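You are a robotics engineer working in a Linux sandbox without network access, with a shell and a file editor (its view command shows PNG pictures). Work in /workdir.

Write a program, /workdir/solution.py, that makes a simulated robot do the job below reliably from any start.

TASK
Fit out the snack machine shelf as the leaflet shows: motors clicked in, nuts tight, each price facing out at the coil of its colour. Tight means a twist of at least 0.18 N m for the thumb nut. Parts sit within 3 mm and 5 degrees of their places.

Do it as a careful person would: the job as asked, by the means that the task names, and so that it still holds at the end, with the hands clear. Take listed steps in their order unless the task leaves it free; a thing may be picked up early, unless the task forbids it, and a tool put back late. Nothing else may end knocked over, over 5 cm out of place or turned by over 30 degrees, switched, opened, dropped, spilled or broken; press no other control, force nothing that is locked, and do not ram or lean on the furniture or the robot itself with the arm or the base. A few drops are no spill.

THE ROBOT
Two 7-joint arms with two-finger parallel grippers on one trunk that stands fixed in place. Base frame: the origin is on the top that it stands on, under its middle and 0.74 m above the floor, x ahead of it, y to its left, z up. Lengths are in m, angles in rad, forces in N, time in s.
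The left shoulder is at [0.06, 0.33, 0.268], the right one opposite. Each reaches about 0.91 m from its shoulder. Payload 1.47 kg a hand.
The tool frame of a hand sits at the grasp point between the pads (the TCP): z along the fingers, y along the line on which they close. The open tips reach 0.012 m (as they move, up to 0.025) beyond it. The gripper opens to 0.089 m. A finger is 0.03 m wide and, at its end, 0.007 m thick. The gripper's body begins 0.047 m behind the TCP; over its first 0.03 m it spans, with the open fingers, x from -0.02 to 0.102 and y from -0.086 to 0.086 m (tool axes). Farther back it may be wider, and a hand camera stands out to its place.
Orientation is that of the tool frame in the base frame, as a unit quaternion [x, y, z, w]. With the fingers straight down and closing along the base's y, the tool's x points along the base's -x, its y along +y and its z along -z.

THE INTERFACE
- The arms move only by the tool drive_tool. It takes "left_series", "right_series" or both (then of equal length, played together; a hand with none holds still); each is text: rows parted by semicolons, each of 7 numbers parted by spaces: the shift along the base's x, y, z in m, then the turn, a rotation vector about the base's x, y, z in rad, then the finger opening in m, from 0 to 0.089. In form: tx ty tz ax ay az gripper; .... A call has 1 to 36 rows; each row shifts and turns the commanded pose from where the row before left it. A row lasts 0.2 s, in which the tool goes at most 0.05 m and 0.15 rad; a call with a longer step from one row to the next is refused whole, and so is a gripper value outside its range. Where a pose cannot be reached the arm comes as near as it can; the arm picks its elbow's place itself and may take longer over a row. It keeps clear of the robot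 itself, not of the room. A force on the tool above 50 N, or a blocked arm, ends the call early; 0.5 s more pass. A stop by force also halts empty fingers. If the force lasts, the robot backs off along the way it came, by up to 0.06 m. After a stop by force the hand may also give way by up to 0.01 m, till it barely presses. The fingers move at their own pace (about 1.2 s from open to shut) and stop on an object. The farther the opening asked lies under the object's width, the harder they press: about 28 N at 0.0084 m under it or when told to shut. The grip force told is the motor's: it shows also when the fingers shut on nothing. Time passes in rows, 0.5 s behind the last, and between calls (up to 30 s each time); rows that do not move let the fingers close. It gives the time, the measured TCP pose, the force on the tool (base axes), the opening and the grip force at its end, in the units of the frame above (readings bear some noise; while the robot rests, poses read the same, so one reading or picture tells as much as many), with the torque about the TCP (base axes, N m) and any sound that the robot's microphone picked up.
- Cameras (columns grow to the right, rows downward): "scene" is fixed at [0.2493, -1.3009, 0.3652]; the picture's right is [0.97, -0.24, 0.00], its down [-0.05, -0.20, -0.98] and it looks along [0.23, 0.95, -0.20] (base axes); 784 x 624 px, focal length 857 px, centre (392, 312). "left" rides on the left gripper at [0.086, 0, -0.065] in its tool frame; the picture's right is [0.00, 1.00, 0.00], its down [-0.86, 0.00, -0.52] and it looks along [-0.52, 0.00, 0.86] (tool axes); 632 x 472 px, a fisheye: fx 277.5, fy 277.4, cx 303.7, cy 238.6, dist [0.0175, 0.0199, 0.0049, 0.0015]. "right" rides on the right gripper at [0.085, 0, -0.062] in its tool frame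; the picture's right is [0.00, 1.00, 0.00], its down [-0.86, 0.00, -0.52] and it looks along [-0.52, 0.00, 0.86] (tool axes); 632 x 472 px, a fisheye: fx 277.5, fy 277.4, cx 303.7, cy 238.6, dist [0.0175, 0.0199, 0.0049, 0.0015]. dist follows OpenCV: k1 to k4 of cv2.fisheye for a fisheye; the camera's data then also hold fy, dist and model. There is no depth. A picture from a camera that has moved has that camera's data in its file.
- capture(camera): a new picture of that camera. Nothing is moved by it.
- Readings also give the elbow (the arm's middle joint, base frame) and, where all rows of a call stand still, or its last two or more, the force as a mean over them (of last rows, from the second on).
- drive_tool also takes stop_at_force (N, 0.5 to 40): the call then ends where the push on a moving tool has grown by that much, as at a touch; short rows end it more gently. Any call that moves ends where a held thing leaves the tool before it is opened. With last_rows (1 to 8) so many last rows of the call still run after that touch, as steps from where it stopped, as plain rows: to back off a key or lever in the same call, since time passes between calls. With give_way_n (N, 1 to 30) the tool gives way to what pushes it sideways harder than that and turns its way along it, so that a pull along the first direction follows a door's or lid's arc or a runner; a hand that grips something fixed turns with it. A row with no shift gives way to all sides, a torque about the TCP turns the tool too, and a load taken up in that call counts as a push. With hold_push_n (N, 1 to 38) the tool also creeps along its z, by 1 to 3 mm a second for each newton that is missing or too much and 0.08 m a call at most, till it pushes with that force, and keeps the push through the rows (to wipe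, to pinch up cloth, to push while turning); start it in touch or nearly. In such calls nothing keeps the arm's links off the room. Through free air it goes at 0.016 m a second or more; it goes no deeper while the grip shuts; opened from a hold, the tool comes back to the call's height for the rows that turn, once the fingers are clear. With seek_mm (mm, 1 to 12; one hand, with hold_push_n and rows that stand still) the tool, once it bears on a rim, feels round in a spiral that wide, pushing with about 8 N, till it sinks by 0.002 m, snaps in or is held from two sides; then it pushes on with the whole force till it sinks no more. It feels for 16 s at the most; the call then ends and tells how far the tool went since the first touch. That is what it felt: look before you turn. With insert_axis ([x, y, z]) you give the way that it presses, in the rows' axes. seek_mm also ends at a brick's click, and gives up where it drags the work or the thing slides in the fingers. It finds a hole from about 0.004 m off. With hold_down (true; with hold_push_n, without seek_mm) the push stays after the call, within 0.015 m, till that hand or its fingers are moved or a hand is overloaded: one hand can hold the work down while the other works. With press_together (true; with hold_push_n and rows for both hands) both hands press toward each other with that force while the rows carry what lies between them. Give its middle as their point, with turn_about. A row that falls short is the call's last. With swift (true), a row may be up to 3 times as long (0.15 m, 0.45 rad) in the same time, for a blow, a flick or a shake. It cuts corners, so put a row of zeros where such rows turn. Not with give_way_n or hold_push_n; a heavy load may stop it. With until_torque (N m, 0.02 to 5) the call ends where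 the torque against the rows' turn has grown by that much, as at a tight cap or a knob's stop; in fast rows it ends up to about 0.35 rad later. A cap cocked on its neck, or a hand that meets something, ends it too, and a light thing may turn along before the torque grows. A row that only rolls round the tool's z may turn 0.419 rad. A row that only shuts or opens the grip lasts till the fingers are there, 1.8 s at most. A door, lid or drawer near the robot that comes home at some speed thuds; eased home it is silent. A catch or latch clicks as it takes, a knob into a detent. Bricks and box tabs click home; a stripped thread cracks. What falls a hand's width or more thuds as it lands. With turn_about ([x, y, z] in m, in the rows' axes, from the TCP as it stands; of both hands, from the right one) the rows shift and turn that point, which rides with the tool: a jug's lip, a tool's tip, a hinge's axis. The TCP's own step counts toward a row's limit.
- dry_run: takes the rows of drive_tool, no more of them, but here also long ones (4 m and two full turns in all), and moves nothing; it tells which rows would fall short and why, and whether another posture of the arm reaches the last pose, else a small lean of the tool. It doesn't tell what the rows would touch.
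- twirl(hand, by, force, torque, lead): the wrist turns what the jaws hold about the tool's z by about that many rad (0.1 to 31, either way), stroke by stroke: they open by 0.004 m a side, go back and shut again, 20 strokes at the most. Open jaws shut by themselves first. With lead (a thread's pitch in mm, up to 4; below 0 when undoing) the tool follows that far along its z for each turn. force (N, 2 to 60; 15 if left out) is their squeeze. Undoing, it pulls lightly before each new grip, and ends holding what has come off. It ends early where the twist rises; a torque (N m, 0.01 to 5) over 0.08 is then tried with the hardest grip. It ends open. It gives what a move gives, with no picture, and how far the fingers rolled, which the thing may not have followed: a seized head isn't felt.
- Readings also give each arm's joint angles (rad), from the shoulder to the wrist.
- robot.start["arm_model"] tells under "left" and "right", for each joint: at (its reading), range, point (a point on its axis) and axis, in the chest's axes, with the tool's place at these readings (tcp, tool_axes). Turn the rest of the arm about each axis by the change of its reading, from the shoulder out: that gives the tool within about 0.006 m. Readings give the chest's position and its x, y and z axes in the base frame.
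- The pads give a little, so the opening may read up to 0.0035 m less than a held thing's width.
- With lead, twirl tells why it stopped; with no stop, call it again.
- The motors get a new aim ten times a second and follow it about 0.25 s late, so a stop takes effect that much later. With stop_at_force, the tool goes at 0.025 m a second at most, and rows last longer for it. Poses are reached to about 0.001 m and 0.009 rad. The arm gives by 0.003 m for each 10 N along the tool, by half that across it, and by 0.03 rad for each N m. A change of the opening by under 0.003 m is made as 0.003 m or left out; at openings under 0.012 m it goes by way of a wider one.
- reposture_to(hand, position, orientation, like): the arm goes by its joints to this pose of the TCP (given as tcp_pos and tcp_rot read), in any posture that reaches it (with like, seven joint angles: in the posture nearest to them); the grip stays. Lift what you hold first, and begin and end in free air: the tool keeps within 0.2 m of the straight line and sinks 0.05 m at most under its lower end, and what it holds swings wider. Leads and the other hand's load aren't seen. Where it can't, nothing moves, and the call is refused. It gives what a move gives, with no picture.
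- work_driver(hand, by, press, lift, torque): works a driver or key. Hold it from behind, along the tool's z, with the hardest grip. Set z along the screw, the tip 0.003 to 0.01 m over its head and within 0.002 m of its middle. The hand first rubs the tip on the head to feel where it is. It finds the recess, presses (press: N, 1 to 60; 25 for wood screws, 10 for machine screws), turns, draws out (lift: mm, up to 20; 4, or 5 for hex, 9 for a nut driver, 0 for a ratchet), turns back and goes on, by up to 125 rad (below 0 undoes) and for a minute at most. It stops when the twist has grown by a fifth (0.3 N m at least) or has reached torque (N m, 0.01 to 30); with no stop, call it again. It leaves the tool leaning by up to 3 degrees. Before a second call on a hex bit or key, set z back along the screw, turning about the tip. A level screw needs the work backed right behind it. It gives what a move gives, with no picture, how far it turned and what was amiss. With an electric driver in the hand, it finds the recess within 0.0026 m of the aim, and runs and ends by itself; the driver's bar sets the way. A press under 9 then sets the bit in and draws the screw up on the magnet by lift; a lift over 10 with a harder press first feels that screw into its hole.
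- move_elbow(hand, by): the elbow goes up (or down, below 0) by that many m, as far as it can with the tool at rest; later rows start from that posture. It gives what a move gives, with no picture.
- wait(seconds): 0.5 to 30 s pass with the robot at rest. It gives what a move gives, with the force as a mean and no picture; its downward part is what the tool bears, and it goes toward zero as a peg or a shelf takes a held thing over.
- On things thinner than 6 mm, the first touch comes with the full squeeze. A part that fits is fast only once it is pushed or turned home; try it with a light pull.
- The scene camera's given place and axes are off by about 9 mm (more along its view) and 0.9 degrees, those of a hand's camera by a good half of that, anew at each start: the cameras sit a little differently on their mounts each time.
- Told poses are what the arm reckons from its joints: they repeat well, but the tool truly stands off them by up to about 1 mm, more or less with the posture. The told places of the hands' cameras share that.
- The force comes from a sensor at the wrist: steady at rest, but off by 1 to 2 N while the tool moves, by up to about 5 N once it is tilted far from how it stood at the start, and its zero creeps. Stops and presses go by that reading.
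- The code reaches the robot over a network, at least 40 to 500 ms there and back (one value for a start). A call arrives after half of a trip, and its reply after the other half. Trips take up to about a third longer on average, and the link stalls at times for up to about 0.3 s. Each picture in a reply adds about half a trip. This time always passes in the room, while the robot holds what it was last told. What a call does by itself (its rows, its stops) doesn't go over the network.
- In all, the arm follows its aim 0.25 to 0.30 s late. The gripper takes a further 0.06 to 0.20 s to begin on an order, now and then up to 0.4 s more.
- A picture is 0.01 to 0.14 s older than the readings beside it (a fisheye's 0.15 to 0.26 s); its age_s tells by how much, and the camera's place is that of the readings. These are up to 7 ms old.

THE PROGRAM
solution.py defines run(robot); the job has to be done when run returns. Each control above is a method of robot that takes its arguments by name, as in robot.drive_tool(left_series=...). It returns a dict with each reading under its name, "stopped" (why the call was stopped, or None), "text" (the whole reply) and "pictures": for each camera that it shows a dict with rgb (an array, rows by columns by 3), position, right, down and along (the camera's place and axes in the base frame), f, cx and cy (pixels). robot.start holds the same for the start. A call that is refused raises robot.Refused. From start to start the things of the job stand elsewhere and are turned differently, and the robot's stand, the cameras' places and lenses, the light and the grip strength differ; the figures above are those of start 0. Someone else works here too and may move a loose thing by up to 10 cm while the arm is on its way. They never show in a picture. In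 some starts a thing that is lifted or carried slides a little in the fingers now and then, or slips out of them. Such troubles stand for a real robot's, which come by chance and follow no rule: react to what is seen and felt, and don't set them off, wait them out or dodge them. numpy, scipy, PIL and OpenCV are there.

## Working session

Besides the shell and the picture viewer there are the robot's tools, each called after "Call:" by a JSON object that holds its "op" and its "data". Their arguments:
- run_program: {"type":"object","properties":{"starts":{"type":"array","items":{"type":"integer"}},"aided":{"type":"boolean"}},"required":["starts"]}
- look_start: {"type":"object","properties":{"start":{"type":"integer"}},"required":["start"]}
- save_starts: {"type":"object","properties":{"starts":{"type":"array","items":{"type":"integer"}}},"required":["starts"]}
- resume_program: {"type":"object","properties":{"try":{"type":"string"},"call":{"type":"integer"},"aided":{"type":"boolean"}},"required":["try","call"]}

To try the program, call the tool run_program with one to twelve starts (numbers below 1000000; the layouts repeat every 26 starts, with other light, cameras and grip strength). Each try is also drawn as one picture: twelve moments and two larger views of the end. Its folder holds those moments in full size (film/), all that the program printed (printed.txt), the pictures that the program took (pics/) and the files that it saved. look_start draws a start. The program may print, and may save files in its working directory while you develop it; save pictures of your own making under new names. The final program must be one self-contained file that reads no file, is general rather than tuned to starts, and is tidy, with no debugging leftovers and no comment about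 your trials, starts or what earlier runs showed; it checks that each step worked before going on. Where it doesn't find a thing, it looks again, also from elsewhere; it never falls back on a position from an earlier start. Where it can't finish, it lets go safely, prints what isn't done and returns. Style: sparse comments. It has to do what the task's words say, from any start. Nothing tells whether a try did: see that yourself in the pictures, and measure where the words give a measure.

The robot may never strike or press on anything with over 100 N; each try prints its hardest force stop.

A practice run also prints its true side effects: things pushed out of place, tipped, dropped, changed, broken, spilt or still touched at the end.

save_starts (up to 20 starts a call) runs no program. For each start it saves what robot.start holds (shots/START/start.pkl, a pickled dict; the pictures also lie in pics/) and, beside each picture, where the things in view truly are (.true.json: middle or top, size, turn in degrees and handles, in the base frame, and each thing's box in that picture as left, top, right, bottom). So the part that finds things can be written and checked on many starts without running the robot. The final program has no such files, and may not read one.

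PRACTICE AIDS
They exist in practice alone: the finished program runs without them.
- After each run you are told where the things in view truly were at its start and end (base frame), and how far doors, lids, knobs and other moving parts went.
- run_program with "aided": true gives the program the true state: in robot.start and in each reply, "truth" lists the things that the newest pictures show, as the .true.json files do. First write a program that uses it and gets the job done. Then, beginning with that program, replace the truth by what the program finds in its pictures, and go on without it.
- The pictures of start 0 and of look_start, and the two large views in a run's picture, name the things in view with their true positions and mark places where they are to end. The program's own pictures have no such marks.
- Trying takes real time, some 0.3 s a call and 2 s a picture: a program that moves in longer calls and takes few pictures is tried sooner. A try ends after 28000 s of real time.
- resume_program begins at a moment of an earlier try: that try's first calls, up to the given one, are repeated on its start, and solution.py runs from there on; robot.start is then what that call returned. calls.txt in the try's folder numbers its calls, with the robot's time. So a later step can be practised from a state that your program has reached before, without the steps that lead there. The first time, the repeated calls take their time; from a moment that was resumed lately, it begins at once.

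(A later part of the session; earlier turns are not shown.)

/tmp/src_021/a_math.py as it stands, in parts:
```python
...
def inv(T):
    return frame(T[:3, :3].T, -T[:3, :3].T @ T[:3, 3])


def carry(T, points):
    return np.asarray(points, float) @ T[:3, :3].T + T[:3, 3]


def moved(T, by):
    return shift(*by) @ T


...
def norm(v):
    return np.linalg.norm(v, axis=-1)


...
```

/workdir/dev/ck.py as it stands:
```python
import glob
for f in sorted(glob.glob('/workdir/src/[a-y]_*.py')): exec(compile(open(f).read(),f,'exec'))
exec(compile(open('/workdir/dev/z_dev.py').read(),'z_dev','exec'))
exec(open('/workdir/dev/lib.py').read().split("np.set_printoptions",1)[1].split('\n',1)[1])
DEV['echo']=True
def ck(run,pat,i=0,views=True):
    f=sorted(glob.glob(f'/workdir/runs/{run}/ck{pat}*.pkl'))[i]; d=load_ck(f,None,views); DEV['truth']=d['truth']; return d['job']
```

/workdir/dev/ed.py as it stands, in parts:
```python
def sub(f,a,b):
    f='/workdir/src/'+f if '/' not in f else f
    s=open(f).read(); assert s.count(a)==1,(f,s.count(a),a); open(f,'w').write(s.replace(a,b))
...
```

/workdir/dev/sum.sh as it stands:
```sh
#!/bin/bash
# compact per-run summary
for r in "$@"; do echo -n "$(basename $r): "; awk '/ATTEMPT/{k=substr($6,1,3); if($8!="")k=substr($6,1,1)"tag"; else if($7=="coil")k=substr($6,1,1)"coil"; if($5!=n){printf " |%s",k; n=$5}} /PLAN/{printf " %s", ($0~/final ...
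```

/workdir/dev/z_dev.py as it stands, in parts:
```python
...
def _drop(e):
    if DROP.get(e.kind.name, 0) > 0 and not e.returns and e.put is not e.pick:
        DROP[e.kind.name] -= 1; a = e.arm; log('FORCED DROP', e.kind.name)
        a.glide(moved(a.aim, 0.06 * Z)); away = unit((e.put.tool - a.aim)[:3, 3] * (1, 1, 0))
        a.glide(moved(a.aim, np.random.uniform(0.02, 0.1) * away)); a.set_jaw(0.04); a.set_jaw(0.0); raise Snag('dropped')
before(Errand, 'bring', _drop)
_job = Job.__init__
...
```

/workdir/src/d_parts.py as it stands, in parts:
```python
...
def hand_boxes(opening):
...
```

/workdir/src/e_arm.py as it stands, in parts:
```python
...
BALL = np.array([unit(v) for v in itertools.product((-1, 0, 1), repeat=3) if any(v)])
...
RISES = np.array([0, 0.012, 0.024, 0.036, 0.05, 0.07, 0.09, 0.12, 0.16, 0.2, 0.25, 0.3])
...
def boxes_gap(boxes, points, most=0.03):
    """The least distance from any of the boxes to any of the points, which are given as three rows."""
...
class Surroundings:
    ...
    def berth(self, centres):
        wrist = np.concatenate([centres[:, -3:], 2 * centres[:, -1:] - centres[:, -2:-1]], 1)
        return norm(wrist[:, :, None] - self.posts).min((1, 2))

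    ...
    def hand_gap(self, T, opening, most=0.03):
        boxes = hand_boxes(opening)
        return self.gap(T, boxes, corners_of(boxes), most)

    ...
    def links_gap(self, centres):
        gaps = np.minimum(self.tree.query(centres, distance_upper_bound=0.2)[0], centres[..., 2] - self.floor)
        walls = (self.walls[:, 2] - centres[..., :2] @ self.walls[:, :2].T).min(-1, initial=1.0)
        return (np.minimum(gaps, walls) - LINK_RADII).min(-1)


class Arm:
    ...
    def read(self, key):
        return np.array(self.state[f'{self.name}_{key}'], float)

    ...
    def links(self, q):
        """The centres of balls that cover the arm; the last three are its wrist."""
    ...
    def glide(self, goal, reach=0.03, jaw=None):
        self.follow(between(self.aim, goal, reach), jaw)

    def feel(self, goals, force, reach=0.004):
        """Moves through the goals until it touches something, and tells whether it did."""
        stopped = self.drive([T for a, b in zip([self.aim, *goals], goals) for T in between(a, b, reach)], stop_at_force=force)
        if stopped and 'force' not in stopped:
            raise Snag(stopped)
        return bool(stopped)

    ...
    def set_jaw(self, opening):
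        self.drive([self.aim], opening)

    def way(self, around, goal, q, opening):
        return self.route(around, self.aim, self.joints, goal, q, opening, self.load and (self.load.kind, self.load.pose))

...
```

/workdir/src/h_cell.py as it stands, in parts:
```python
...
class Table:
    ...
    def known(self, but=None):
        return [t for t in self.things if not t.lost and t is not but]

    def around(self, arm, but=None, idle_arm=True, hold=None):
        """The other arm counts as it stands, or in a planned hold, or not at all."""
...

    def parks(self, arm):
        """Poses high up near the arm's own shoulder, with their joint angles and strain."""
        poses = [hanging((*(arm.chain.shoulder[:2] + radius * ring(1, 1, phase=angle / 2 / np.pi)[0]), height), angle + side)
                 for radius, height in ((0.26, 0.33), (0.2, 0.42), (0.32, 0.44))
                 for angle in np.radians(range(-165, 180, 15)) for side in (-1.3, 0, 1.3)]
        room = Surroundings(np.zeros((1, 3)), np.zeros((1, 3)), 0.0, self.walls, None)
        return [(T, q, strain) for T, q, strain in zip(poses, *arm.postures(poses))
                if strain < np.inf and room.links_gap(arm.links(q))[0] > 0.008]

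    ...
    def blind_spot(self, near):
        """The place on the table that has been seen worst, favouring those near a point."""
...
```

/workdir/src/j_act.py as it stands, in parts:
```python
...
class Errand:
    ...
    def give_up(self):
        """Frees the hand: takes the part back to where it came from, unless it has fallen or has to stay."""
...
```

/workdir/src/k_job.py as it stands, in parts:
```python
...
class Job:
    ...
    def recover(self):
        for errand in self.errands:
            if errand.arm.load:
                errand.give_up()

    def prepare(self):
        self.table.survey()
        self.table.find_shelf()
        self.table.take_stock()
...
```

```bash
cd /workdir && cat > dev/t22.py <<'EOF'
exec(open('/workdir/dev/ck.py').read())
job=ck('022_start39','0097_try',views=False); tb=job.table
a=tb.arms['left']; th=[t for t in tb.parts if t.lost][0]
print(th.middle, a.joints, a.aim[:3,3])
for name,a in tb.arms.items():
    ar=tb.around(a,idle_arm=False)
    print(name,'floor',ar.floor,'hand gap',ar.hand_gap(a.aim,0.089),ar.hand_gap(a.aim,0.024),'links',ar.links_gap(a.links(a.joints)),'berth',ar.berth(a.links(a.joints)))
    for r in RISES: print(r, round(ar.hand_gap(moved(a.aim,r*Z),0.089),4),end=' | ')
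    print()
print(tb.blind_spot(th.middle))
EOF
OMP_NUM_THREADS=1 python3 dev/t22.py
```

```text
[0.02 0.12 0.11] [ 1.88 -0.74 -0.1   2.8  -0.06  1.34  0.07] [0.02 0.14 0.17]
left floor 0.075 hand gap 0.0 0.0 links [0.] berth [0.44]
0.0 0.0 | 0.012 0.0 | 0.024 0.0 | 0.036 0.0 | 0.05 0.0 | 0.07 0.0 | 0.09 0.0 | 0.12 0.0 | 0.16 0.0 | 0.2 0.0 | 0.25 0.0 | 0.3 0.0 | 
right floor 0.075 hand gap 0.029999999742334086 0.029999999742334086 links [0.14] berth [0.63]
0.0 0.03 | 0.012 0.03 | 0.024 0.03 | 0.036 0.03 | 0.05 0.03 | 0.07 0.03 | 0.09 0.03 | 0.12 0.03 | 0.16 0.03 | 0.2 0.03 | 0.25 0.03 | 0.3 0.03 | 
[0.03 0.11 0.03]
```

```bash
cd /workdir && cat >> dev/t22.py <<'EOF'
a=tb.arms['left']
for t in tb.known():
    P=carry(inv(a.aim),t.cloud).T
    g=[round(boxes_gap(b[None],P.astype(np.float32)),4) for b in hand_boxes(0.024)]
    if min(g)<0.02: print(t.kind.name,g)
print(a.aim.round(2))
EOF
OMP_NUM_THREADS=1 python3 dev/t22.py | tail -8; cat runs/022_start39/printed.txt | tail -12; ls runs/022_start39/film
```

```text
right floor 0.075 hand gap 0.029999999742334086 0.029999999742334086 links [0.14] berth [0.63]
0.0 0.03 | 0.012 0.03 | 0.024 0.03 | 0.036 0.03 | 0.05 0.03 | 0.07 0.03 | 0.09 0.03 | 0.12 0.03 | 0.16 0.03 | 0.2 0.03 | 0.25 0.03 | 0.3 0.03 | 
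[0.03 0.11 0.03]
mast [0.03, 0.03, 0.03, 0.03, 0.03, 0.03, 0.03, 0.03, 0.03, 0.03, 0.03, 0.03, 0.0, 0.03]
[[-0.19 -0.98  0.05  0.02]
 [-0.95  0.19  0.25  0.14]
 [-0.26 -0.   -0.97  0.17]
 [ 0.    0.    0.    1.  ]]
divider: no place to look from
divider: no place to look from
divider: no place to look from
divider: no place to look from
divider: no place to look from
divider: no place to look from
divider: no place to look from
divider: no place to look from
divider: no place to look from
divider: no place to look from
Stopped: the divider cannot be fitted
Not done: divider, red price tag, yellow price tag
00_0s.png
01_12s.png
02_24s.png
03_44s.png
04_60s.png
05_72s.png
06_84s.png
07_95s.png
08_107s.png
09_162s.png
10_181s.png
11_213s.png
```

```bash
cd /workdir && cp -r src /tmp/src_022 && cat > /tmp/e.py <<'EOF'
exec(open('/workdir/dev/ed.py').read())
sub('h_cell.py','''    def parks(self, arm):''','''    def edge_away(self, arm):
        """Moves a hand aside that is too hemmed in to open and rise."""
        around = self.around(arm)
        around.floor = 0.0
        steps = [rise * Z for rise in RISES[:7]] + [far * way for far in (0.015, 0.03, 0.05) for way in BALL if way[2] >= 0]
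        step = next((step for step in steps if around.hand_gap(moved(arm.aim, step), 0.089) > 0.002 + 0.25 * norm(step[:2])), Z)
        if step[:2].any():
            arm.feel([moved(arm.aim, step)], 8)

    def parks(self, arm):''')
sub('k_job.py','''                errand.give_up()

''','''                errand.give_up()
        for arm in self.table.arms.values():
            self.table.edge_away(arm)

''')
EOF
python3 /tmp/e.py && cat > dev/t22.py <<'EOF'
exec(open('/workdir/dev/ck.py').read())
job=ck('022_start39','0097_try',views=False); tb=job.table
for a in tb.arms.values():
    a.feel=lambda g,f,a=a: print(a.name,(g[0]-a.aim)[:3,3])
    t=time.time(); tb.edge_away(a); print(time.time()-t)
EOF
OMP_NUM_THREADS=1 python3 dev/t22.py
python3 - <<'EOF'
s=open('/workdir/dev/z_dev.py').read()
s=s.replace("a.glide(moved(a.aim, np.random.uniform(0.02, 0.1) * away));","T = moved(a.aim, np.random.uniform(0.02, 0.1) * away)\n        if e.table.around(a).hand_gap(T, 0.04) > 0.01: a.glide(T)\n        ")
s=s.replace("\n         a.set_jaw(0.04)","\n        a.set_jaw(0.04)")
open('/workdir/dev/z_dev.py','w').write(s)
EOF
sed -i "s/^ONLY = .*/ONLY = [0, 11, 12]/" dev/z_dev.py; grep -n -A7 "^def _drop" dev/z_dev.py; dev/mk.sh
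```

```text
left [-0.02  0.02  0.  ]
0.04766273498535156
0.03163647651672363
153:def _drop(e):
154-    if DROP.get(e.kind.name, 0) > 0 and not e.returns and e.put is not e.pick:
155-        DROP[e.kind.name] -= 1; a = e.arm; log('FORCED DROP', e.kind.name)
156-        a.glide(moved(a.aim, 0.06 * Z)); away = unit((e.put.tool - a.aim)[:3, 3] * (1, 1, 0))
157-        T = moved(a.aim, np.random.uniform(0.02, 0.1) * away)
158-        if e.table.around(a).hand_gap(T, 0.04) > 0.01: a.glide(T)
159-        a.set_jaw(0.04); a.set_jaw(0.0); raise Snag('dropped')
160-before(Errand, 'bring', _drop)
```

Call:
{"op": "run_program", "data": {"starts": [39,35,28,42], "aided": true}}

```text
start 39: the program ran to its end; ended at 563 s after 290 calls; force stops 0; side effects: none; picture: runs/023_start39/film.png
truly, at the start (base frame, m): snack machine shelf middle [0.323, -0.088, 0.039], turned -44.0 degrees; lane divider middle [-0.089, 0.177, 0.036], turned -11.0 degrees; red snack coil middle [0.151, 0.087, 0.028], turned -45.0 degrees; red price tag middle [0.542, -0.291, 0.021], turned -62.0 degrees; yellow snack coil middle [0.107, 0.165, 0.028], turned -51.0 degrees; yellow price tag middle [0.445, -0.343, 0.021], turned -62.0 degrees; green snack coil middle [0.189, 0.01, 0.028], turned -47.0 degrees; green price tag middle [0.494, -0.317, 0.021], turned -62.0 degrees; motor cover middle [0.693, -0.219, 0.011], turned 78.0 degrees; coil motor middle [0.317, -0.392, 0.02], turned -135.0 degrees; coil motor middle [0.364, -0.283, 0.02], turned -129.0 degrees; coil motor middle [0.505, -0.143, 0.02], turned 145.0 degrees; thumb nut middle [0.313, -0.484, 0.008], turned 36.0 degrees; thumb nut middle [0.602, -0.431, 0.008], turned 136.0 degrees; leaflet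 middle [0.518, 0.128, 0.133], turned -50.0 degrees; price tag holder middle [0.494, -0.317, 0.008], turned -62.0 degrees
truly, at the end (base frame, m): snack machine shelf middle [0.323, -0.088, 0.039], turned -44.0 degrees; lane divider middle [-0.089, 0.177, 0.036], turned -11.0 degrees; lane divider middle [0.285, -0.076, 0.034], turned -44.0 degrees; red snack coil middle [0.151, 0.087, 0.028], turned -45.0 degrees; red price tag middle [0.189, -0.124, 0.026], turned -44.0 degrees; yellow snack coil middle [0.107, 0.165, 0.028], turned -51.0 degrees; yellow price tag middle [0.24, -0.174, 0.026], turned -44.0 degrees; green snack coil middle [0.189, 0.01, 0.028], turned -47.0 degrees; green price tag middle [0.494, -0.317, 0.021], turned -62.0 degrees; motor cover middle [0.693, -0.219, 0.011], turned 78.0 degrees; coil motor middle [0.317, -0.392, 0.02], turned -135.0 degrees; coil motor middle [0.364, -0.283, 0.02], turned -129.0 degrees; coil motor middle [0.505, -0.143, 0.02], turned 145.0 degrees; thumb nut middle [0.313, -0.484, 0.008], turned 36.0 degrees; thumb nut middle [0.602, -0.431, 0.008], turned 136.0 degrees; price tag holder middle [0.494, -0.317, 0.008], turned -62.0 degrees
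divider: dropped
red price tag: dropped
yellow price tag: dropped
yellow price tag: the arm fell short
yellow price tag: no clear way
yellow price tag: no clear way
yellow price tag: no clear way
yellow price tag: the arm fell short
yellow price tag: the arm fell short
yellow price tag: the arm fell short
yellow price tag: the arm fell short
yellow price tag: the arm fell short
yellow price tag: the arm fell short
yellow price tag: the arm fell short
yellow price tag: the arm fell short
Stopped: the yellow price tag cannot be fitted
Not done: yellow price tag

start 35: the program ran to its end; ended at 706 s after 358 calls; force stops 0; side effects: none; picture: runs/023_start35/film.png
truly, at the start (base frame, m): snack machine shelf middle [0.406, -0.304, 0.039], turned -90.0 degrees; lane divider middle [0.444, 0.181, 0.036], turned -74.0 degrees; lane divider middle [0.456, 0.138, 0.036], turned -74.0 degrees; red snack coil middle [0.435, -0.051, 0.028], turned -90.0 degrees; red price tag middle [0.311, -0.583, 0.021], turned -85.0 degrees; yellow snack coil middle [0.349, 0.03, 0.028], turned -91.0 degrees; yellow price tag middle [0.202, -0.593, 0.021], turned -85.0 degrees; green snack coil middle [0.415, -0.128, 0.028], turned 91.0 degrees; green price tag middle [0.257, -0.588, 0.021], turned -85.0 degrees; motor cover middle [0.518, -0.646, 0.011], turned -111.0 degrees; coil motor middle [0.215, -0.466, 0.02], turned 42.0 degrees; coil motor middle [0.318, -0.495, 0.02], turned -64.0 degrees; coil motor middle [0.501, -0.467, 0.02], turned -13.0 degrees; thumb nut middle [0.342, -0.777, 0.008], turned -170.0 degrees; thumb nut middle [0.318, -0.663, 0.008], turned 139.0 degrees; divider rack middle [0.45, 0.16, 0.011], turned -74.0 degrees
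truly, at the end (base frame, m): snack machine shelf middle [0.406, -0.304, 0.039], turned -90.0 degrees; lane divider middle [0.387, -0.267, 0.034], turned -90.0 degrees; lane divider middle [0.46, 0.082, 0.002], turned 82.0 degrees; red snack coil middle [0.435, -0.051, 0.028], turned -90.0 degrees; red price tag middle [0.286, -0.231, 0.026], turned -90.0 degrees; yellow snack coil middle [0.349, 0.027, 0.028], turned -92.0 degrees; yellow price tag middle [0.231, -0.556, 0.007], turned -93.0 degrees; green snack coil middle [0.415, -0.128, 0.028], turned 91.0 degrees; green price tag middle [0.256, -0.588, 0.021], turned -86.0 degrees; motor cover middle [0.518, -0.646, 0.011], turned -111.0 degrees; coil motor middle [0.215, -0.466, 0.02], turned 42.0 degrees; coil motor middle [0.318, -0.495, 0.02], turned -64.0 degrees; coil motor middle [0.501, -0.467, 0.02], turned -13.0 degrees; thumb nut middle [0.342, -0.777, 0.008], turned -170.0 degrees; thumb nut middle [0.318, -0.663, 0.008], turned 139.0 degrees; price tag holder middle [0.255, -0.588, 0.008], turned -86.0 degrees
divider: dropped
red price tag: dropped
red price tag: no clear way
yellow price tag: dropped
yellow price tag: no way to take it
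yellow price tag: no way to take it
yellow price tag: no way to take it
yellow price tag: no way to take it
yellow price tag: no way to take it
yellow price tag: no way to take it
yellow price tag: no way to take it
yellow price tag: no way to take it
yellow price tag: no way to take it
yellow price tag: no way to take it
yellow price tag: no way to take it
yellow price tag: no way to take it
yellow price tag: no way to take it
Stopped: the yellow price tag cannot be fitted
Not done: yellow price tag

start 28: the program ran to its end; ended at 727 s after 374 calls; force stops 0; side effects: none; picture: runs/023_start28/film.png
truly, at the start (base frame, m): snack machine shelf middle [0.388, -0.215, 0.039], turned -96.0 degrees; lane divider middle [0.491, 0.297, 0.036], turned -104.0 degrees; lane divider middle [0.48, 0.254, 0.036], turned -104.0 degrees; red snack coil middle [0.402, 0.06, 0.028], turned -88.0 degrees; red price tag middle [0.385, -0.521, 0.021], turned -113.0 degrees; yellow snack coil middle [0.455, 0.153, 0.028], turned -81.0 degrees; yellow price tag middle [0.283, -0.478, 0.021], turned -113.0 degrees; green snack coil middle [0.329, -0.03, 0.028], turned -94.0 degrees; green price tag middle [0.334, -0.5, 0.021], turned -113.0 degrees; motor cover middle [0.492, -0.573, 0.011], turned 110.0 degrees; coil motor middle [0.181, -0.442, 0.02], turned 167.0 degrees; coil motor middle [0.302, -0.4, 0.029], turned -76.0 degrees; coil motor middle [0.534, -0.4, 0.02], turned -68.0 degrees; thumb nut middle [0.277, -0.653, 0.008], turned -128.0 degrees; thumb nut middle [0.322, -0.597, 0.008], turned 56.0 degrees; leaflet middle [0.654, -0.137, 0.133], turned -94.0 degrees
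truly, at the end (base frame, m): snack machine shelf middle [0.388, -0.215, 0.039], turned -96.0 degrees; lane divider middle [0.374, -0.177, 0.034], turned -96.0 degrees; lane divider middle [0.439, 0.219, 0.014], turned -14.0 degrees; red snack coil middle [0.402, 0.06, 0.028], turned -88.0 degrees; red price tag middle [0.277, -0.13, 0.026], turned -96.0 degrees; yellow snack coil middle [0.456, 0.152, 0.028], turned -80.0 degrees; yellow price tag middle [0.219, -0.339, 0.003], turned -103.0 degrees; green snack coil middle [0.329, -0.03, 0.028], turned -94.0 degrees; green price tag middle [0.334, -0.5, 0.021], turned -112.0 degrees; motor cover middle [0.492, -0.573, 0.011], turned 110.0 degrees; coil motor middle [0.181, -0.442, 0.02], turned 167.0 degrees; coil motor middle [0.302, -0.4, 0.029], turned -76.0 degrees; coil motor middle [0.534, -0.4, 0.02], turned -68.0 degrees; thumb nut middle [0.277, -0.653, 0.008], turned -128.0 degrees; thumb nut middle [0.322, -0.597, 0.008], turned 56.0 degrees; price tag holder middle [0.335, -0.5, 0.008], turned -112.0 degrees
divider: dropped
red price tag: dropped
yellow price tag: dropped
yellow price tag: no way to take it
yellow price tag: no way to take it
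yellow price tag: no way to take it
yellow price tag: no way to take it
yellow price tag: no way to take it
yellow price tag: no way to take it
yellow price tag: no way to take it
yellow price tag: no way to take it
yellow price tag: no way to take it
yellow price tag: no way to take it
yellow price tag: no way to take it
yellow price tag: no way to take it
yellow price tag: no way to take it
Stopped: the yellow price tag cannot be fitted
Not done: yellow price tag

start 42: the program ran to its end; ended at 773 s after 346 calls; force stops 0; side effects: none; picture: runs/023_start42/film.png
truly, at the start (base frame, m): snack machine shelf middle [0.43, -0.138, 0.039], turned -43.0 degrees; lane divider middle [0.072, 0.206, 0.036], turned -44.0 degrees; lane divider middle [0.104, 0.175, 0.036], turned -44.0 degrees; red snack coil middle [0.29, 0.094, 0.028], turned 138.0 degrees; red price tag middle [0.573, -0.43, 0.021], turned -52.0 degrees; yellow snack coil middle [0.174, 0.118, 0.028], turned -38.0 degrees; yellow price tag middle [0.486, -0.497, 0.021], turned -52.0 degrees; green snack coil middle [0.221, -0.101, 0.028], turned -49.0 degrees; green price tag middle [0.53, -0.464, 0.021], turned -52.0 degrees; motor cover middle [0.763, -0.29, 0.011], turned 173.0 degrees; coil motor middle [0.296, -0.36, 0.02], turned 18.0 degrees; coil motor middle [0.452, -0.37, 0.02], turned -12.0 degrees; coil motor middle [0.57, -0.252, 0.02], turned -149.0 degrees; thumb nut middle [0.512, -0.6, 0.008], turned -107.0 degrees; thumb nut middle [0.753, -0.467, 0.008], turned 62.0 degrees; leaflet middle [0.63, 0.043, 0.133], turned -46.0 degrees
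truly, at the end (base frame, m): snack machine shelf middle [0.43, -0.138, 0.039], turned -43.0 degrees; lane divider middle [0.39, -0.127, 0.034], turned -43.0 degrees; lane divider middle [0.115, 0.127, 0.019], turned -43.0 degrees; red snack coil middle [0.29, 0.094, 0.028], turned 138.0 degrees; red price tag middle [0.296, -0.177, 0.026], turned -43.0 degrees; yellow snack coil middle [0.176, 0.117, 0.028], turned -37.0 degrees; yellow price tag middle [0.348, -0.226, 0.026], turned -43.0 degrees; green snack coil middle [0.221, -0.101, 0.028], turned -49.0 degrees; green price tag middle [0.53, -0.464, 0.021], turned -52.0 degrees; motor cover middle [0.763, -0.29, 0.011], turned 173.0 degrees; coil motor middle [0.296, -0.36, 0.02], turned 18.0 degrees; coil motor middle [0.375, -0.337, 0.02], turned -16.0 degrees; coil motor middle [0.57, -0.252, 0.02], turned -149.0 degrees; thumb nut middle [0.512, -0.6, 0.008], turned -107.0 degrees; thumb nut middle [0.753, -0.467, 0.008], turned 62.0 degrees; price tag holder middle [0.53, -0.464, 0.008], turned -52.0 degrees
divider: dropped
divider: something has moved
No side view: the arm fell short
red price tag: no way to take it
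red price tag: dropped
yellow price tag: dropped
All parts are fitted.
```

```bash
cd /workdir && dev/sum.sh runs/023_* | cut -c1-900; for s in 39 35 28 42; do echo == $s; grep -E "PLAN|FORCED|search .*(tag|divider)|stands" runs/023_start$s/log.txt | awk '$1>75' | cut -c1-170 | uniq -f3 | head -24; done
```

```text
023_start28:  |div F [fit:in fit dropped@94] Fi |rtag F [fit:in fit dropped@144] Fi |ytag F [fit:in fit dropped@201] [plan:to take it@217] [plan:to take it@230] [plan:to take it@243] [plan:to take it@256] [plan:to take it@269] [plan:to take it@282] [plan:to take it@295] [plan:to take it@308] [plan:to take it@321] [plan:to take it@334] [plan:to take it@347] [plan:to take it@360] [plan:to take it@373] END t727 c167 229
023_start35:  |div F [fit:in fit dropped@97] F 27.9 Si |rtag F [fit:in fit dropped@159] r [take_over:no clear way@193] Fii |ytag F [fit:in fit dropped@251] [plan:to take it@261] [plan:to take it@269] [plan:to take it@277] [plan:to take it@285] [plan:to take it@293] [plan:to take it@301] [plan:to take it@309] [plan:to take it@317] [plan:to take it@325] [plan:to take it@333] [plan:to take it@341] [plan:to take it@349] [plan:to take it@357] END t706 c154 230
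023_start39:  |div F [fit:in fit dropped@95] Fi |rtag F [fit:in fit dropped@154] Fi |ytag F [fit:in fit dropped@204] r r [lower:arm fell short@273] [bring:no clear way@274] [bring:no clear way@275] [bring:no clear way@276] [look:arm fell short@282] [look:arm fell short@283] [look:arm fell short@284] [look:arm fell short@285] [look:arm fell short@286] [look:arm fell short@287] [look:arm fell short@288] [look:arm fell short@289] END t563 c130 225
023_start42:  |div F [fit:in fit dropped@99] F [size_up:something has moved@126] F 23.6 [look:arm fell short@152] 23.5 Si |rtag [plan:to take it@185] F [fit:in fit dropped@223] Fi |ytag F [fit:in fit dropped@277] r Si END t773 c302 228
== 39
91 t171 c62 FORCED DROP divider
101 t185 c69 search divider m163 l14 e0.39 c0.26 x317  ERR [130.0, -96.0, -26.0] yaw-82 tilt 90/0
107 t199 c77 search divider m265 l167 e0.84 c-0.07 x706 TILTED ERR [-0.0, -0.0, -0.0] yaw0 tilt 0/0
107 t199 c77 stands rack ERR [1.0, 1.0, -0.0] yaw0 tilt 0/0 holder ERR [0.0, 0.0, -0.0] yaw0 tilt 0/0
107 t199 c79 PLAN divider final pick left g45 c5.2 gape24 back85 put left g45 c7.1 gape24 back85 lift52 
134 t262 c84 PLAN red price tag final pick right g0 c0.1 gape25 back85 put right g0 c2.4 gape25 back85 lift32 
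150 t294 c86 FORCED DROP red price tag
159 t307 c87 search red price tag m149 l3 e0.71 c0.58 x222  ERR [0.0, 1.0, -0.0] yaw180 tilt 0/0
165 t318 c88 search red price tag m459 l154 e0.81 c0.72 x368  ERR [-0.0, 0.0, -0.0] yaw-0 tilt 0/0
165 t318 c89 stands rack ERR [1.0, -0.0, -0.0] yaw0 tilt 0/0 holder ERR [-0.0, 0.0, -1.0] yaw0 tilt 0/0
165 t318 c89 PLAN red price tag final pick right g0 c0.2 gape25 back85 put right g0 c2.1 gape25 back85 lift32 
190 t365 c91 PLAN yellow price tag final pick right g0 c0.2 gape25 back85 put right g0 c2.3 gape25 back85 lift32 
200 t385 c92 FORCED DROP yellow price tag
209 t397 c93 search yellow price tag m149 l22 e0.76 c0.74 x187  ERR [-1.0, 1.0, 0.0] yaw0 tilt 0/0
213 t403 c94 search yellow price tag m477 l62 e0.76 c0.81 x297  ERR [-0.0, 1.0, 0.0] yaw-180 tilt 180/0
213 t403 c94 stands rack ERR [1.0, -0.0, -0.0] yaw0 tilt 0/0 holder ERR [-0.0, 1.0, -1.0] yaw0 tilt 0/0
213 t403 c96 PLAN yellow price tag rest pick right g14 c1.2 gape25 back85 put right g14 c2.8 gape25 back85 lift24 
237 t444 c97 search yellow price tag m376 l246 e0.83 c0.68 x286  ERR [1.0, 1.0, -0.0] yaw0 tilt 90/90
242 t453 c99 search yellow price tag m764 l490 e0.79 c0.71 x564  ERR [0.0, 1.0, -1.0] yaw0 tilt 90/90
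242 t453 c99 stands rack ERR [1.0, -0.0, -0.0] yaw0 tilt 0/0 holder ERR [0.0, 1.0, -1.0] yaw0 tilt 0/0
242 t453 c102 PLAN yellow price tag rest pick right g7 c0.8 gape66 back85 put right g7 c4.9 gape66 back85 lift24 ONWARD left g1 c1.0 gape25 back85 [430.0, -91.2, 238.6] r
== 35
77 t156 c50 search yellow price tag m627 l271 e0.55 c0.48 x817  ERR [-0.0, 0.0, -0.0] yaw-1 tilt 0/0
77 t156 c52 search green price tag m913 l421 e0.60 c0.53 x1012  ERR [-0.0, 0.0, -0.0] yaw-0 tilt 0/0
77 t156 c63 search rack of dividers m3670 l668 e0.65 c0.07 x9007  ERR [0.0, -0.0, 21.0] yaw-0 tilt 0/0
77 t156 c64 PLAN divider final pick right g0 c0.1 gape24 back85 put right g0 c1.8 gape24 back85 lift52 
93 t208 c67 FORCED DROP divider
102 t221 c74 search divider m1048 l50 e0.62 c0.81 x390  ERR [-0.0, 0.0, -0.0] yaw-59 tilt 90/90
107 t234 c81 search divider m2199 l98 e0.64 c0.81 x772  ERR [-0.0, -0.0, -0.0] yaw170 tilt 90/90
107 t234 c81 stands rack ERR [-1.0, 0.0, -0.0] yaw-0 tilt 0/0 holder ERR [-0.0, 0.0, -0.0] yaw0 tilt 0/0
107 t234 c82 PLAN divider final pick right g0 c0.1 gape24 back85 put right g0 c2.0 gape24 back85 lift52 
146 t310 c86 PLAN red price tag final pick right g1 c0.2 gape25 back85 put right g1 c2.2 gape25 back85 lift32 
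155 t328 c87 FORCED DROP red price tag
164 t340 c88 search red price tag m423 l282 e0.72 c0.79 x276 TILTED ERR [-0.0, -1.0, 3.0] yaw-0 tilt 93/90
169 t348 c89 search red price tag m914 l633 e0.69 c0.80 x564 TILTED ERR [0.0, 0.0, -0.0] yaw-1 tilt 94/90
169 t348 c89 stands rack ERR [-1.0, 0.0, -0.0] yaw-0 tilt 0/0 holder ERR [-0.0, 0.0, -1.0] yaw-0 tilt 0/0
169 t348 c92 PLAN red price tag rest pick right g7 c1.0 gape66 back85 put right g7 c5.1 gape66 back85 lift24 ONWARD left g1 c0.8 gape25 back85 [430.0, -91.2, 238.6] r[-45
203 t428 c100 PLAN red price tag final pick right g0 c0.3 gape25 back85 put right g0 c1.8 gape25 back85 lift32 
235 t482 c104 PLAN yellow price tag final pick right g5 c1.0 gape25 back85 put right g5 c3.3 gape25 back85 lift32 
247 t505 c104 FORCED DROP yellow price tag
256 t518 c105 search yellow price tag m285 l180 e0.77 c0.63 x226 TILTED ERR [0.0, -1.0, 2.0] yaw-0 tilt 88/89
261 t526 c107 search yellow price tag m636 l426 e0.70 c0.66 x511 TILTED ERR [0.0, 0.0, -0.0] yaw-0 tilt 90/89
261 t526 c107 stands rack ERR [-1.0, 0.0, -0.0] yaw-0 tilt 0/0 holder ERR [1.0, 0.0, -1.0] yaw1 tilt 0/0
264 t532 c109 search yellow price tag m129 l45 e0.34 c0.37 x261  ERR [-3.0, -1.0, -5.0] yaw13 tilt 90/89
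269 t540 c110 search yellow price tag m675 l411 e0.69 c0.68 x536 TILTED ERR [0.0, 0.0, -0.0] yaw-0 tilt 91/89
269 t540 c111 stands rack ERR [-1.0, 0.0, -0.0] yaw-0 tilt 0/0 holder ERR [0.0, 0.0, -1.0] yaw1 tilt 0/0
== 28
80 t161 c59 search rack of dividers m3368 l564 e0.62 c0.22 x6646  ERR [-1.0, -0.0, 21.0] yaw-0 tilt 0/0
80 t161 c61 PLAN divider final pick left g0 c0.1 gape24 back85 put left g0 c1.9 gape24 back85 lift52 
90 t190 c61 FORCED DROP divider
99 t203 c68 search divider m626 l7 e0.48 c0.55 x391  ERR [1.0, 4.0, -12.0] yaw-34 tilt 90/86
104 t217 c76 search divider m1675 l94 e0.68 c0.58 x811 TILTED ERR [1.0, 1.0, -1.0] yaw0 tilt 86/86
104 t217 c76 stands rack ERR [0.0, -1.0, 0.0] yaw-0 tilt 0/0 holder ERR [0.0, -0.0, -0.0] yaw1 tilt 0/0
104 t217 c77 PLAN divider final pick left g0 c0.1 gape24 back85 put left g0 c2.0 gape24 back85 lift52 
131 t278 c80 PLAN red price tag final pick right g1 c0.2 gape25 back85 put right g1 c2.0 gape25 back85 lift32 
140 t297 c81 FORCED DROP red price tag
149 t311 c82 search red price tag m138 l6 e0.67 c0.67 x206  ERR [1.0, 0.0, -3.0] yaw0 tilt 0/10
154 t318 c83 search red price tag m459 l24 e0.74 c0.82 x356 TILTED ERR [0.0, -1.0, -0.0] yaw-0 tilt 10/10
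159 t327 c85 search red price tag m835 l331 e0.76 c0.75 x607 TILTED ERR [1.0, -0.0, 0.0] yaw0 tilt 10/10
159 t327 c85 stands rack ERR [0.0, -1.0, 0.0] yaw-0 tilt 0/0 holder ERR [0.0, 0.0, -0.0] yaw1 tilt 0/0
159 t327 c86 PLAN red price tag final pick right g1 c0.3 gape25 back85 put right g1 c1.9 gape25 back85 lift32 
186 t381 c89 PLAN yellow price tag final pick right g1 c0.2 gape25 back85 put right g1 c2.1 gape25 back85 lift32 
197 t403 c89 FORCED DROP yellow price tag
206 t416 c90 search yellow price tag m332 l3 e0.84 c0.82 x165  ERR [0.0, -0.0, -1.0] yaw180 tilt 90/90
212 t428 c92 search yellow price tag m659 l4 e0.72 c0.79 x310  ERR [0.0, -0.0, -1.0] yaw180 tilt 90/90
217 t436 c94 search yellow price tag m1016 l4 e0.78 c0.82 x447  ERR [0.0, -0.0, -1.0] yaw179 tilt 90/90
217 t436 c95 stands rack ERR [0.0, -1.0, 0.0] yaw-0 tilt 0/0 holder ERR [-0.0, -0.0, -0.0] yaw-0 tilt 0/0
220 t443 c97 search yellow price tag m349 l1 e0.81 c0.84 x152  ERR [0.0, 0.0, -1.0] yaw180 tilt 90/90
225 t452 c98 search yellow price tag m761 l1 e0.83 c0.86 x297  ERR [0.0, 0.0, -1.0] yaw-0 tilt 90/90
230 t460 c100 search yellow price tag m1106 l7 e0.83 c0.84 x456  ERR [-0.0, 0.0, -1.0] yaw180 tilt 90/90
230 t460 c101 stands rack ERR [0.0, -1.0, 0.0] yaw-0 tilt 0/0 holder ERR [0.0, -1.0, -0.0] yaw-1 tilt 0/0
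== 42
76 t151 c47 search yellow price tag m823 l7 e0.51 c0.52 x1252  ERR [0.0, -0.0, 0.0] yaw-0 tilt 0/0
81 t160 c50 search yellow price tag m1034 l283 e0.52 c0.47 x1508  ERR [0.0, 0.0, -0.0] yaw-0 tilt 0/0
81 t160 c52 search green price tag m1042 l280 e0.55 c0.50 x1502  ERR [-1.0, 0.0, -0.0] yaw-0 tilt 0/0
81 t160 c62 search rack of dividers m2305 l380 e0.60 c0.18 x5060  ERR [0.0, 0.0, 21.0] yaw0 tilt 0/0
81 t160 c63 PLAN divider final pick left g14 c4.1 gape24 back85 put left g14 c6.0 gape24 back85 lift52 
95 t204 c64 FORCED DROP divider
106 t220 c72 search divider m223 l16 e0.79 c0.54 x282 TILTED ERR [-1.0, 0.0, -0.0] yaw1 tilt 51/51
111 t235 c79 search divider m1139 l20 e0.66 c0.63 x725 TILTED ERR [-1.0, 0.0, -1.0] yaw0 tilt 129/51
116 t249 c86 search divider m2136 l202 e0.64 c0.68 x965 TILTED ERR [-0.0, -0.0, 0.0] yaw0 tilt 51/51
116 t249 c87 stands rack ERR [0.0, 1.0, 0.0] yaw-180 tilt 0/0 holder ERR [-1.0, 0.0, -0.0] yaw-1 tilt 0/0
116 t249 c88 PLAN divider final pick left g35 c4.8 gape24 back85 put left g35 c7.0 gape24 back85 lift52 
126 t274 c91 PLAN divider final pick left g35 c5.5 gape24 back85 put left g35 c7.7 gape24 back85 lift52 
198 t489 c277 search red price tag m96 l18 e0.73 c0.49 x147  ERR [3.0, -2.0, -5.0] yaw-1 tilt 0/0
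203 t496 c278 search red price tag m361 l26 e0.68 c0.80 x267  ERR [-0.0, 0.0, 0.0] yaw-0 tilt 0/0
208 t505 c280 search red price tag m644 l277 e0.65 c0.73 x473  ERR [-0.0, 0.0, 0.0] yaw-0 tilt 0/0
208 t505 c280 stands rack ERR [0.0, 1.0, 0.0] yaw-180 tilt 0/0 holder ERR [-1.0, 0.0, -1.0] yaw-0 tilt 0/0
208 t505 c281 PLAN red price tag final pick right g0 c0.1 gape25 back85 put right g0 c1.7 gape25 back85 lift32 
219 t530 c281 FORCED DROP red price tag
228 t543 c282 search red price tag m146 l4 e0.73 c0.68 x191  ERR [3.0, -3.0, -10.0] yaw-0 tilt 0/0
233 t551 c284 search red price tag m564 l14 e0.69 c0.80 x379 TILTED ERR [-1.0, 0.0, 0.0] yaw-0 tilt 1/0
238 t559 c286 search red price tag m942 l386 e0.67 c0.77 x635 TILTED ERR [-1.0, 0.0, 0.0] yaw-0 tilt 1/0
238 t559 c286 stands rack ERR [0.0, 1.0, 0.0] yaw-180 tilt 0/0 holder ERR [-1.0, 0.0, -0.0] yaw-0 tilt 0/0
238 t559 c286 PLAN red price tag final pick right g0 c0.1 gape25 back85 put right g0 c1.6 gape25 back85 lift32 
263 t610 c289 PLAN yellow price tag final pick right g1 c0.1 gape25 back85 put right g1 c1.5 gape25 back85 lift32 
```

```bash
cd /workdir && awk '$1>=242 && $1<=284' runs/023_start39/log.txt | grep -v "snap \(left\|right\)" | cut -c1-190; echo; awk '$1>=140 && $1<=192' runs/023_start42/log.txt | grep -v "snap \(left\|right\)" | cut -c1-190
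```

```text
242 t453 c99 search yellow price tag m764 l490 e0.79 c0.71 x564  ERR [0.0, 1.0, -1.0] yaw0 tilt 90/90
242 t453 c99 stands rack ERR [1.0, -0.0, -0.0] yaw0 tilt 0/0 holder ERR [0.0, 1.0, -1.0] yaw0 tilt 0/0
242 t453 c102 PLAN yellow price tag rest pick right g7 c0.8 gape66 back85 put right g7 c4.9 gape66 back85 lift24 ONWARD left g1 c1.0 gape25 back85 [430.0, -91.2, 238.6] r[-45.0, 0.0, 0.0]
243 t453 c102   . repos r 1r  [468.2, -554.1, 119.9] F [-0.8, 0.1, 0.5] op 88.9   
244 t458 c102   . drive r 2r  [467.5, -554.2, 108.2] F [-0.9, 0.5, 1.2] op 66.1   
246 t461 c102 refit True yellow price tag [0.0, -0.0, 0.1] [-0.3 -0.   0. ] ERR [0.0, 1.0, -1.0] yaw0 tilt 90/90
247 t461 c102   . drive r 1r  [467.5, -554.2, 108.1] F [-1.1, 0.3, 1.0] op 66.1   
248 t462 c102   . drive r 16r {'stop_at_force': 5} [467.7, -554.4, 46.9] F [-0.8, 0.2, 0.6] op 66.1   
249 t466 c102   . drive r 12r {'stop_at_force': 5} [468.0, -553.4, 23.3] F [-1.0, -0.1, 0.6] op 66.1   
250 t469 c102   . drive r 1r  [468.2, -553.6, 23.4] F [-1.0, 0.1, 0.7] op 45.8   
251 t471 c102   . drive r 4r {'stop_at_force': 14} [467.7, -554.1, 34.7] F [-0.6, -0.2, 0.7] op 45.8   
252 t473 c102   . drive r 21r  [429.9, -99.2, 284.1] F [-0.8, 0.5, 0.4] op 45.8   
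254 t479 c102 gauge_load  [1.7 0.  1.7] [0.0, 0.0, -0.0] ERR [-0.0, 0.0, 0.0] yaw0 tilt 45/46
255 t479 c102   . drive r 2r  [430.1, -98.2, 263.5] F [-1.0, 0.5, 0.8] op 45.8   
256 t480 c102   . repos l 1r  [430.5, -0.5, 328.8] F [1.2, 0.1, 0.7] op 88.9   
257 t482 c102   . drive l 2r  [430.4, -0.3, 328.8] F [1.4, 0.3, 0.7] op 16.8   
258 t484 c102   . drive l 1r  [430.4, -0.3, 328.8] F [1.2, 0.0, 0.8] op 16.8   
259 t485 c102   . drive l 16r {'stop_at_force': 5} [429.9, -44.8, 285.6] F [1.2, -0.1, 0.9] op 16.8   
260 t489 c102   . drive l 12r {'stop_at_force': 5} [429.9, -59.8, 268.9] F [1.3, -0.3, 0.4] op 16.8   
261 t492 c102   . drive l 1r  [430.1, -59.7, 269.6] F [0.3, -0.2, 1.3] op 5.3   
262 t493 c102   . drive r 1r  [430.4, -98.4, 263.4] F [-0.9, 0.5, 1.0] op 66.1   
263 t495 c102   . drive r 8r  [429.9, -158.6, 323.2] F [-1.4, 0.7, 0.7] op 66.1   
264 t497 c102   . drive r 1r  [430.1, -158.7, 323.4] F [-0.8, 0.5, 1.0] op 66.1   
265 t498 c103   . repos r 1r  [369.2, -412.9, 440.6] F [-0.7, 0.5, 0.1] op 66.1   
266 t501 c103   . drive r 2r  [369.4, -412.6, 440.3] F [-0.8, 0.3, 0.2] op 66.1   
267 t502 c103   . drive l 14r  [240.0, -173.7, 84.3] F [-0.3, 1.1, -0.3] op 4.9   
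268 t505 c104   . repos r 1r  [406.5, -267.7, 308.5] F [-0.5, 0.6, 1.1] op 66.1   
269 t508 c104   . repos r 1r  [329.8, -136.5, 177.4] F [-0.6, 0.8, 1.5] op 66.1   
270 t509 c104   . drive r 2r  [329.9, -136.7, 177.5] F [-0.6, 0.6, 1.4] op 88.9   
273 t512 c108   . drive r 10r  [330.4, -136.2, 293.3] F [-0.8, 0.9, 0.8] op 88.9   
273 t518 c108 SNAG in lower the arm fell short
273 t518 c108 ATTEMPT 2 yellow price tag
274 t520 c108 SNAG in bring no clear way
274 t520 c108 ATTEMPT 2 yellow price tag
275 t522 c109 SNAG in bring no clear way
275 t522 c109 ATTEMPT 2 yellow price tag
276 t523 c109 SNAG in bring no clear way
276 t523 c109 ATTEMPT 2 yellow price tag
278 t525 c109   . drive l 11r {'stop_at_force': 3} [239.9, -173.9, 54.3] F [0.0, 0.7, 1.0] op 4.9  stopped in row 11 (left hand): the force on the tool changed by as much as was asked; the c
278 t528 c109 LOSE yellow price tag
279 t528 c109   . drive l 1r  [239.8, -173.8, 54.2] F [-0.5, 0.6, 0.5] op 24.8   
280 t530 c109   . drive l 8r  [239.2, -172.9, 139.9] F [-0.1, 0.4, 0.1] op 24.8   
281 t532 c109   . drive l 1r  [239.3, -173.1, 140.1] F [-0.2, 0.3, 0.0] op 50.0   
282 t533 c111   . drive r 9r  [330.0, -136.1, 372.0] F [-0.9, 0.4, 0.9] op 88.9   
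282 t537 c111 SNAG in look the arm fell short
282 t537 c111 ATTEMPT 2 yellow price tag
283 t537 c114   . drive r 4r  [330.0, -136.1, 371.8] F [-1.1, 0.4, 0.9] op 88.9   
283 t541 c114 SNAG in look the arm fell short
283 t541 c114 ATTEMPT 2 yellow price tag
284 t541 c117   . drive r 4r  [330.0, -136.1, 371.8] F [-0.9, 0.5, 0.9] op 88.9   
284 t545 c117 SNAG in look the arm fell short
284 t545 c117 ATTEMPT 2 yellow price tag

140 t302 c93   . drive l 17r {'stop_at_force': 8} [354.1, -166.8, 87.5] F [0.7, -0.3, 0.8] op 4.1  stopped in row 7 (left hand): the force on the tool changed by as much as was asked; the co
141 t305 c93   . drive l 15r {'stop_at_force': 8} [353.8, -168.2, 87.7] F [0.6, -0.1, 1.0] op 4.1  stopped in row 5 (left hand): the force on the tool changed by as much as was asked; the co
142 t306 c93   . drive l 15r {'stop_at_force': 8} [353.6, -168.3, 87.6] F [0.6, -0.4, 0.4] op 4.1  stopped in row 5 (left hand): the force on the tool changed by as much as was asked; the co
142 t308 c93 lower short 23.6 off [ 1.4 -1.9 23.6]
143 t308 c93   . drive l 3r  [353.8, -166.7, 115.8] F [0.6, 0.1, -0.2] op 4.1   
144 t310 c129   . drive r 2r  [-216.6, -170.0, 476.3] F [0.2, 0.0, 0.4] op 88.7   
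145 t341 c129   . repos r 1r  [-36.1, -163.8, 617.4] F [0.1, 0.0, 0.5] op 88.7   
146 t343 c129   . repos r 1r  [18.9, -148.2, 539.2] F [0.1, 0.2, 0.4] op 88.7   
147 t345 c129   . repos r 1r  [75.3, -152.3, 420.7] F [0.2, -0.2, 0.3] op 88.7   
148 t347 c129   . repos r 1r  [90.6, -131.4, 527.8] F [0.2, 0.2, 0.2] op 88.7   
149 t349 c129   . repos r 1r  [101.5, -105.2, 596.8] F [0.0, 0.1, 0.2] op 88.7   
150 t352 c129   . repos r 1r  [200.3, -12.3, 577.0] F [0.0, 0.0, 0.3] op 88.7   
151 t353 c129   . repos r 1r  [324.0, 31.9, 514.3] F [0.0, 0.1, 0.1] op 88.7   
152 t355 c129   . drive r 8r  [323.8, 32.2, 487.3] F [0.0, 0.1, 0.4] op 88.7   
152 t356 c129 SNAG in look the arm fell short
153 t356 c131   . repos r 1r  [213.8, -29.7, 553.2] F [0.1, -0.2, 0.2] op 88.7   
154 t360 c131   . repos r 1r  [121.4, -119.0, 581.8] F [0.2, 0.4, 0.2] op 88.7   
155 t362 c131   . repos r 1r  [6.1, -133.6, 537.6] F [0.1, 0.1, 0.5] op 88.7   
156 t364 c131   . repos r 1r  [-60.9, -162.9, 484.8] F [0.1, 0.1, 0.4] op 88.7   
157 t365 c131   . drive r 7r  [-165.8, -103.7, 439.8] F [0.4, 0.1, 0.4] op 88.7   
159 t368 c131 gauge_load  [-0.  0. -0.] [0.0, 0.0, 0.0] ERR [5.0, 6.0, 0.0] yaw0 tilt 0/0
159 t368 c131 gauge_shelf 0.64 [0.1, 0.0, 0.0] r[-0.0, 0.0, -0.0] view [0.  0.  0.1]
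160 t368 c131   . drive l 1r  [353.9, -165.6, 115.2] F [0.6, -0.4, -0.3] op 4.1   
161 t370 c131   . drive l 6r {'stop_at_force': 8} [354.5, -165.2, 93.2] F [0.8, -0.1, -0.2] op 4.1   
162 t372 c131   . drive l 17r {'stop_at_force': 8} [354.0, -166.7, 87.6] F [0.9, 0.2, 0.7] op 4.1  stopped in row 7 (left hand): the force on the tool changed by as much as was asked; the co
163 t374 c131   . drive l 15r {'stop_at_force': 8} [354.4, -167.6, 87.0] F [0.6, 0.2, 0.8] op 4.1  stopped in row 5 (left hand): the force on the tool changed by as much as was asked; the co
164 t376 c131   . drive l 15r {'stop_at_force': 8} [354.4, -168.0, 87.3] F [0.7, 0.2, 0.9] op 4.1  stopped in row 5 (left hand): the force on the tool changed by as much as was asked; the co
164 t378 c131 lower short 23.5 off [ 1.7 -1.1 23.5]
165 t378 c131   . drive l 3r  [353.6, -167.4, 115.6] F [0.6, -0.1, -0.5] op 4.1   
166 t379 c152   . repos r 1r  [-53.1, -166.4, 407.3] F [0.1, 0.0, 0.3] op 88.7   
167 t402 c152   . repos r 1r  [103.0, -127.6, 316.2] F [0.2, 0.0, 0.2] op 88.7   
168 t404 c152   . drive r 2r  [103.1, -127.7, 316.9] F [0.1, 0.1, 0.1] op 88.7   
171 t406 c154   . drive r 6r  [-4.5, -143.6, 368.8] F [0.3, 0.1, 0.1] op 88.7   
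172 t410 c154   . repos r 1r  [-166.3, -104.4, 440.5] F [0.5, 0.0, 0.2] op 88.7   
173 t412 c154   . drive r 2r  [-166.3, -104.3, 440.4] F [0.3, 0.1, 0.2] op 88.7   
175 t415 c154 gauge_load SIDE [ 7.4 -0.4 -0.8] [-0.3, 1.1, 0.3] ERR [-0.0, -0.0, -2.0] yaw-1 tilt 1/0
175 t415 c154 gauge_shelf 0.65 [-0.1, -0.1, 0.0] r[-0.0, 0.0, 0.0] view [ 0.  -0.   0.1]
176 t415 c154   . drive l 1r  [357.2, -160.7, 116.6] F [0.8, 0.1, -0.3] op 4.1   
177 t416 c154   . drive l 6r {'stop_at_force': 8} [358.0, -160.6, 93.7] F [0.8, -0.2, -0.2] op 4.1   
178 t418 c154   . drive l 17r {'stop_at_force': 8} [358.2, -161.3, 64.4] F [-0.1, 2.5, 6.3] op 4.1   
178 t422 c154 lower short 0.4 off [ 0.5 -0.3  0.4]
179 t422 c154   . drive l 1r  [358.1, -161.3, 64.3] F [0.8, -0.2, 0.4] op 24.1   
180 t424 c154   . drive l 7r  [340.4, -177.1, 143.5] F [0.8, 0.0, 0.2] op 24.1   
181 t426 c154   . drive l 1r  [340.7, -177.1, 143.3] F [0.7, -0.1, 0.2] op 49.9   
182 t428 c157   . repos l 1r  [412.1, -148.5, 148.2] F [0.0, 0.1, -1.1] op 49.9   
183 t433 c157   . drive l 2r  [411.9, -148.5, 147.7] F [0.0, 0.1, -0.9] op 88.7   
185 t436 c158 gauge_shelf 0.62 [-0.2, -0.4, 0.0] r[-0.0, 0.0, -0.1] view [ 0.1 -0.   0.1]
185 t436 c158 inspect divider m944 l-1 e0.73 c0.74 x415  ERR [0.0, -0.0, -0.0] yaw0 tilt 0/0 off [ 0.4 -0.3  0.1] [0.2, 0.4, 0.2]
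185 t436 c158 ATTEMPT 1 red price tag
185 t436 c220 LOSE red price tag
185 t436 c220 SNAG in plan no way to take it
185 t436 c220 ATTEMPT 1 red price tag
186 t436 c274   . drive l 1r  [411.5, -148.1, 159.8] F [0.3, 0.1, -1.4] op 88.7   
187 t468 c274   . repos l 1r  [491.2, 17.1, 299.4] F [0.0, -0.2, -0.9] op 88.7   
188 t470 c274   . repos l 1r  [473.2, 194.2, 396.1] F [0.0, -0.4, -0.6] op 88.7   
189 t472 c274   . repos l 1r  [380.0, 329.3, 440.5] F [0.2, 0.1, -0.4] op 88.7   
190 t473 c274   . drive l 2r  [380.9, 330.2, 440.0] F [0.4, -0.3, -0.3] op 88.7   
191 t475 c276   . repos r 1r  [-96.6, -114.5, 534.4] F [0.0, 0.0, 0.3] op 88.7   
192 t480 c276   . repos r 1r  [51.9, -141.5, 533.8] F [0.2, 0.1, 0.6] op 88.7   
```

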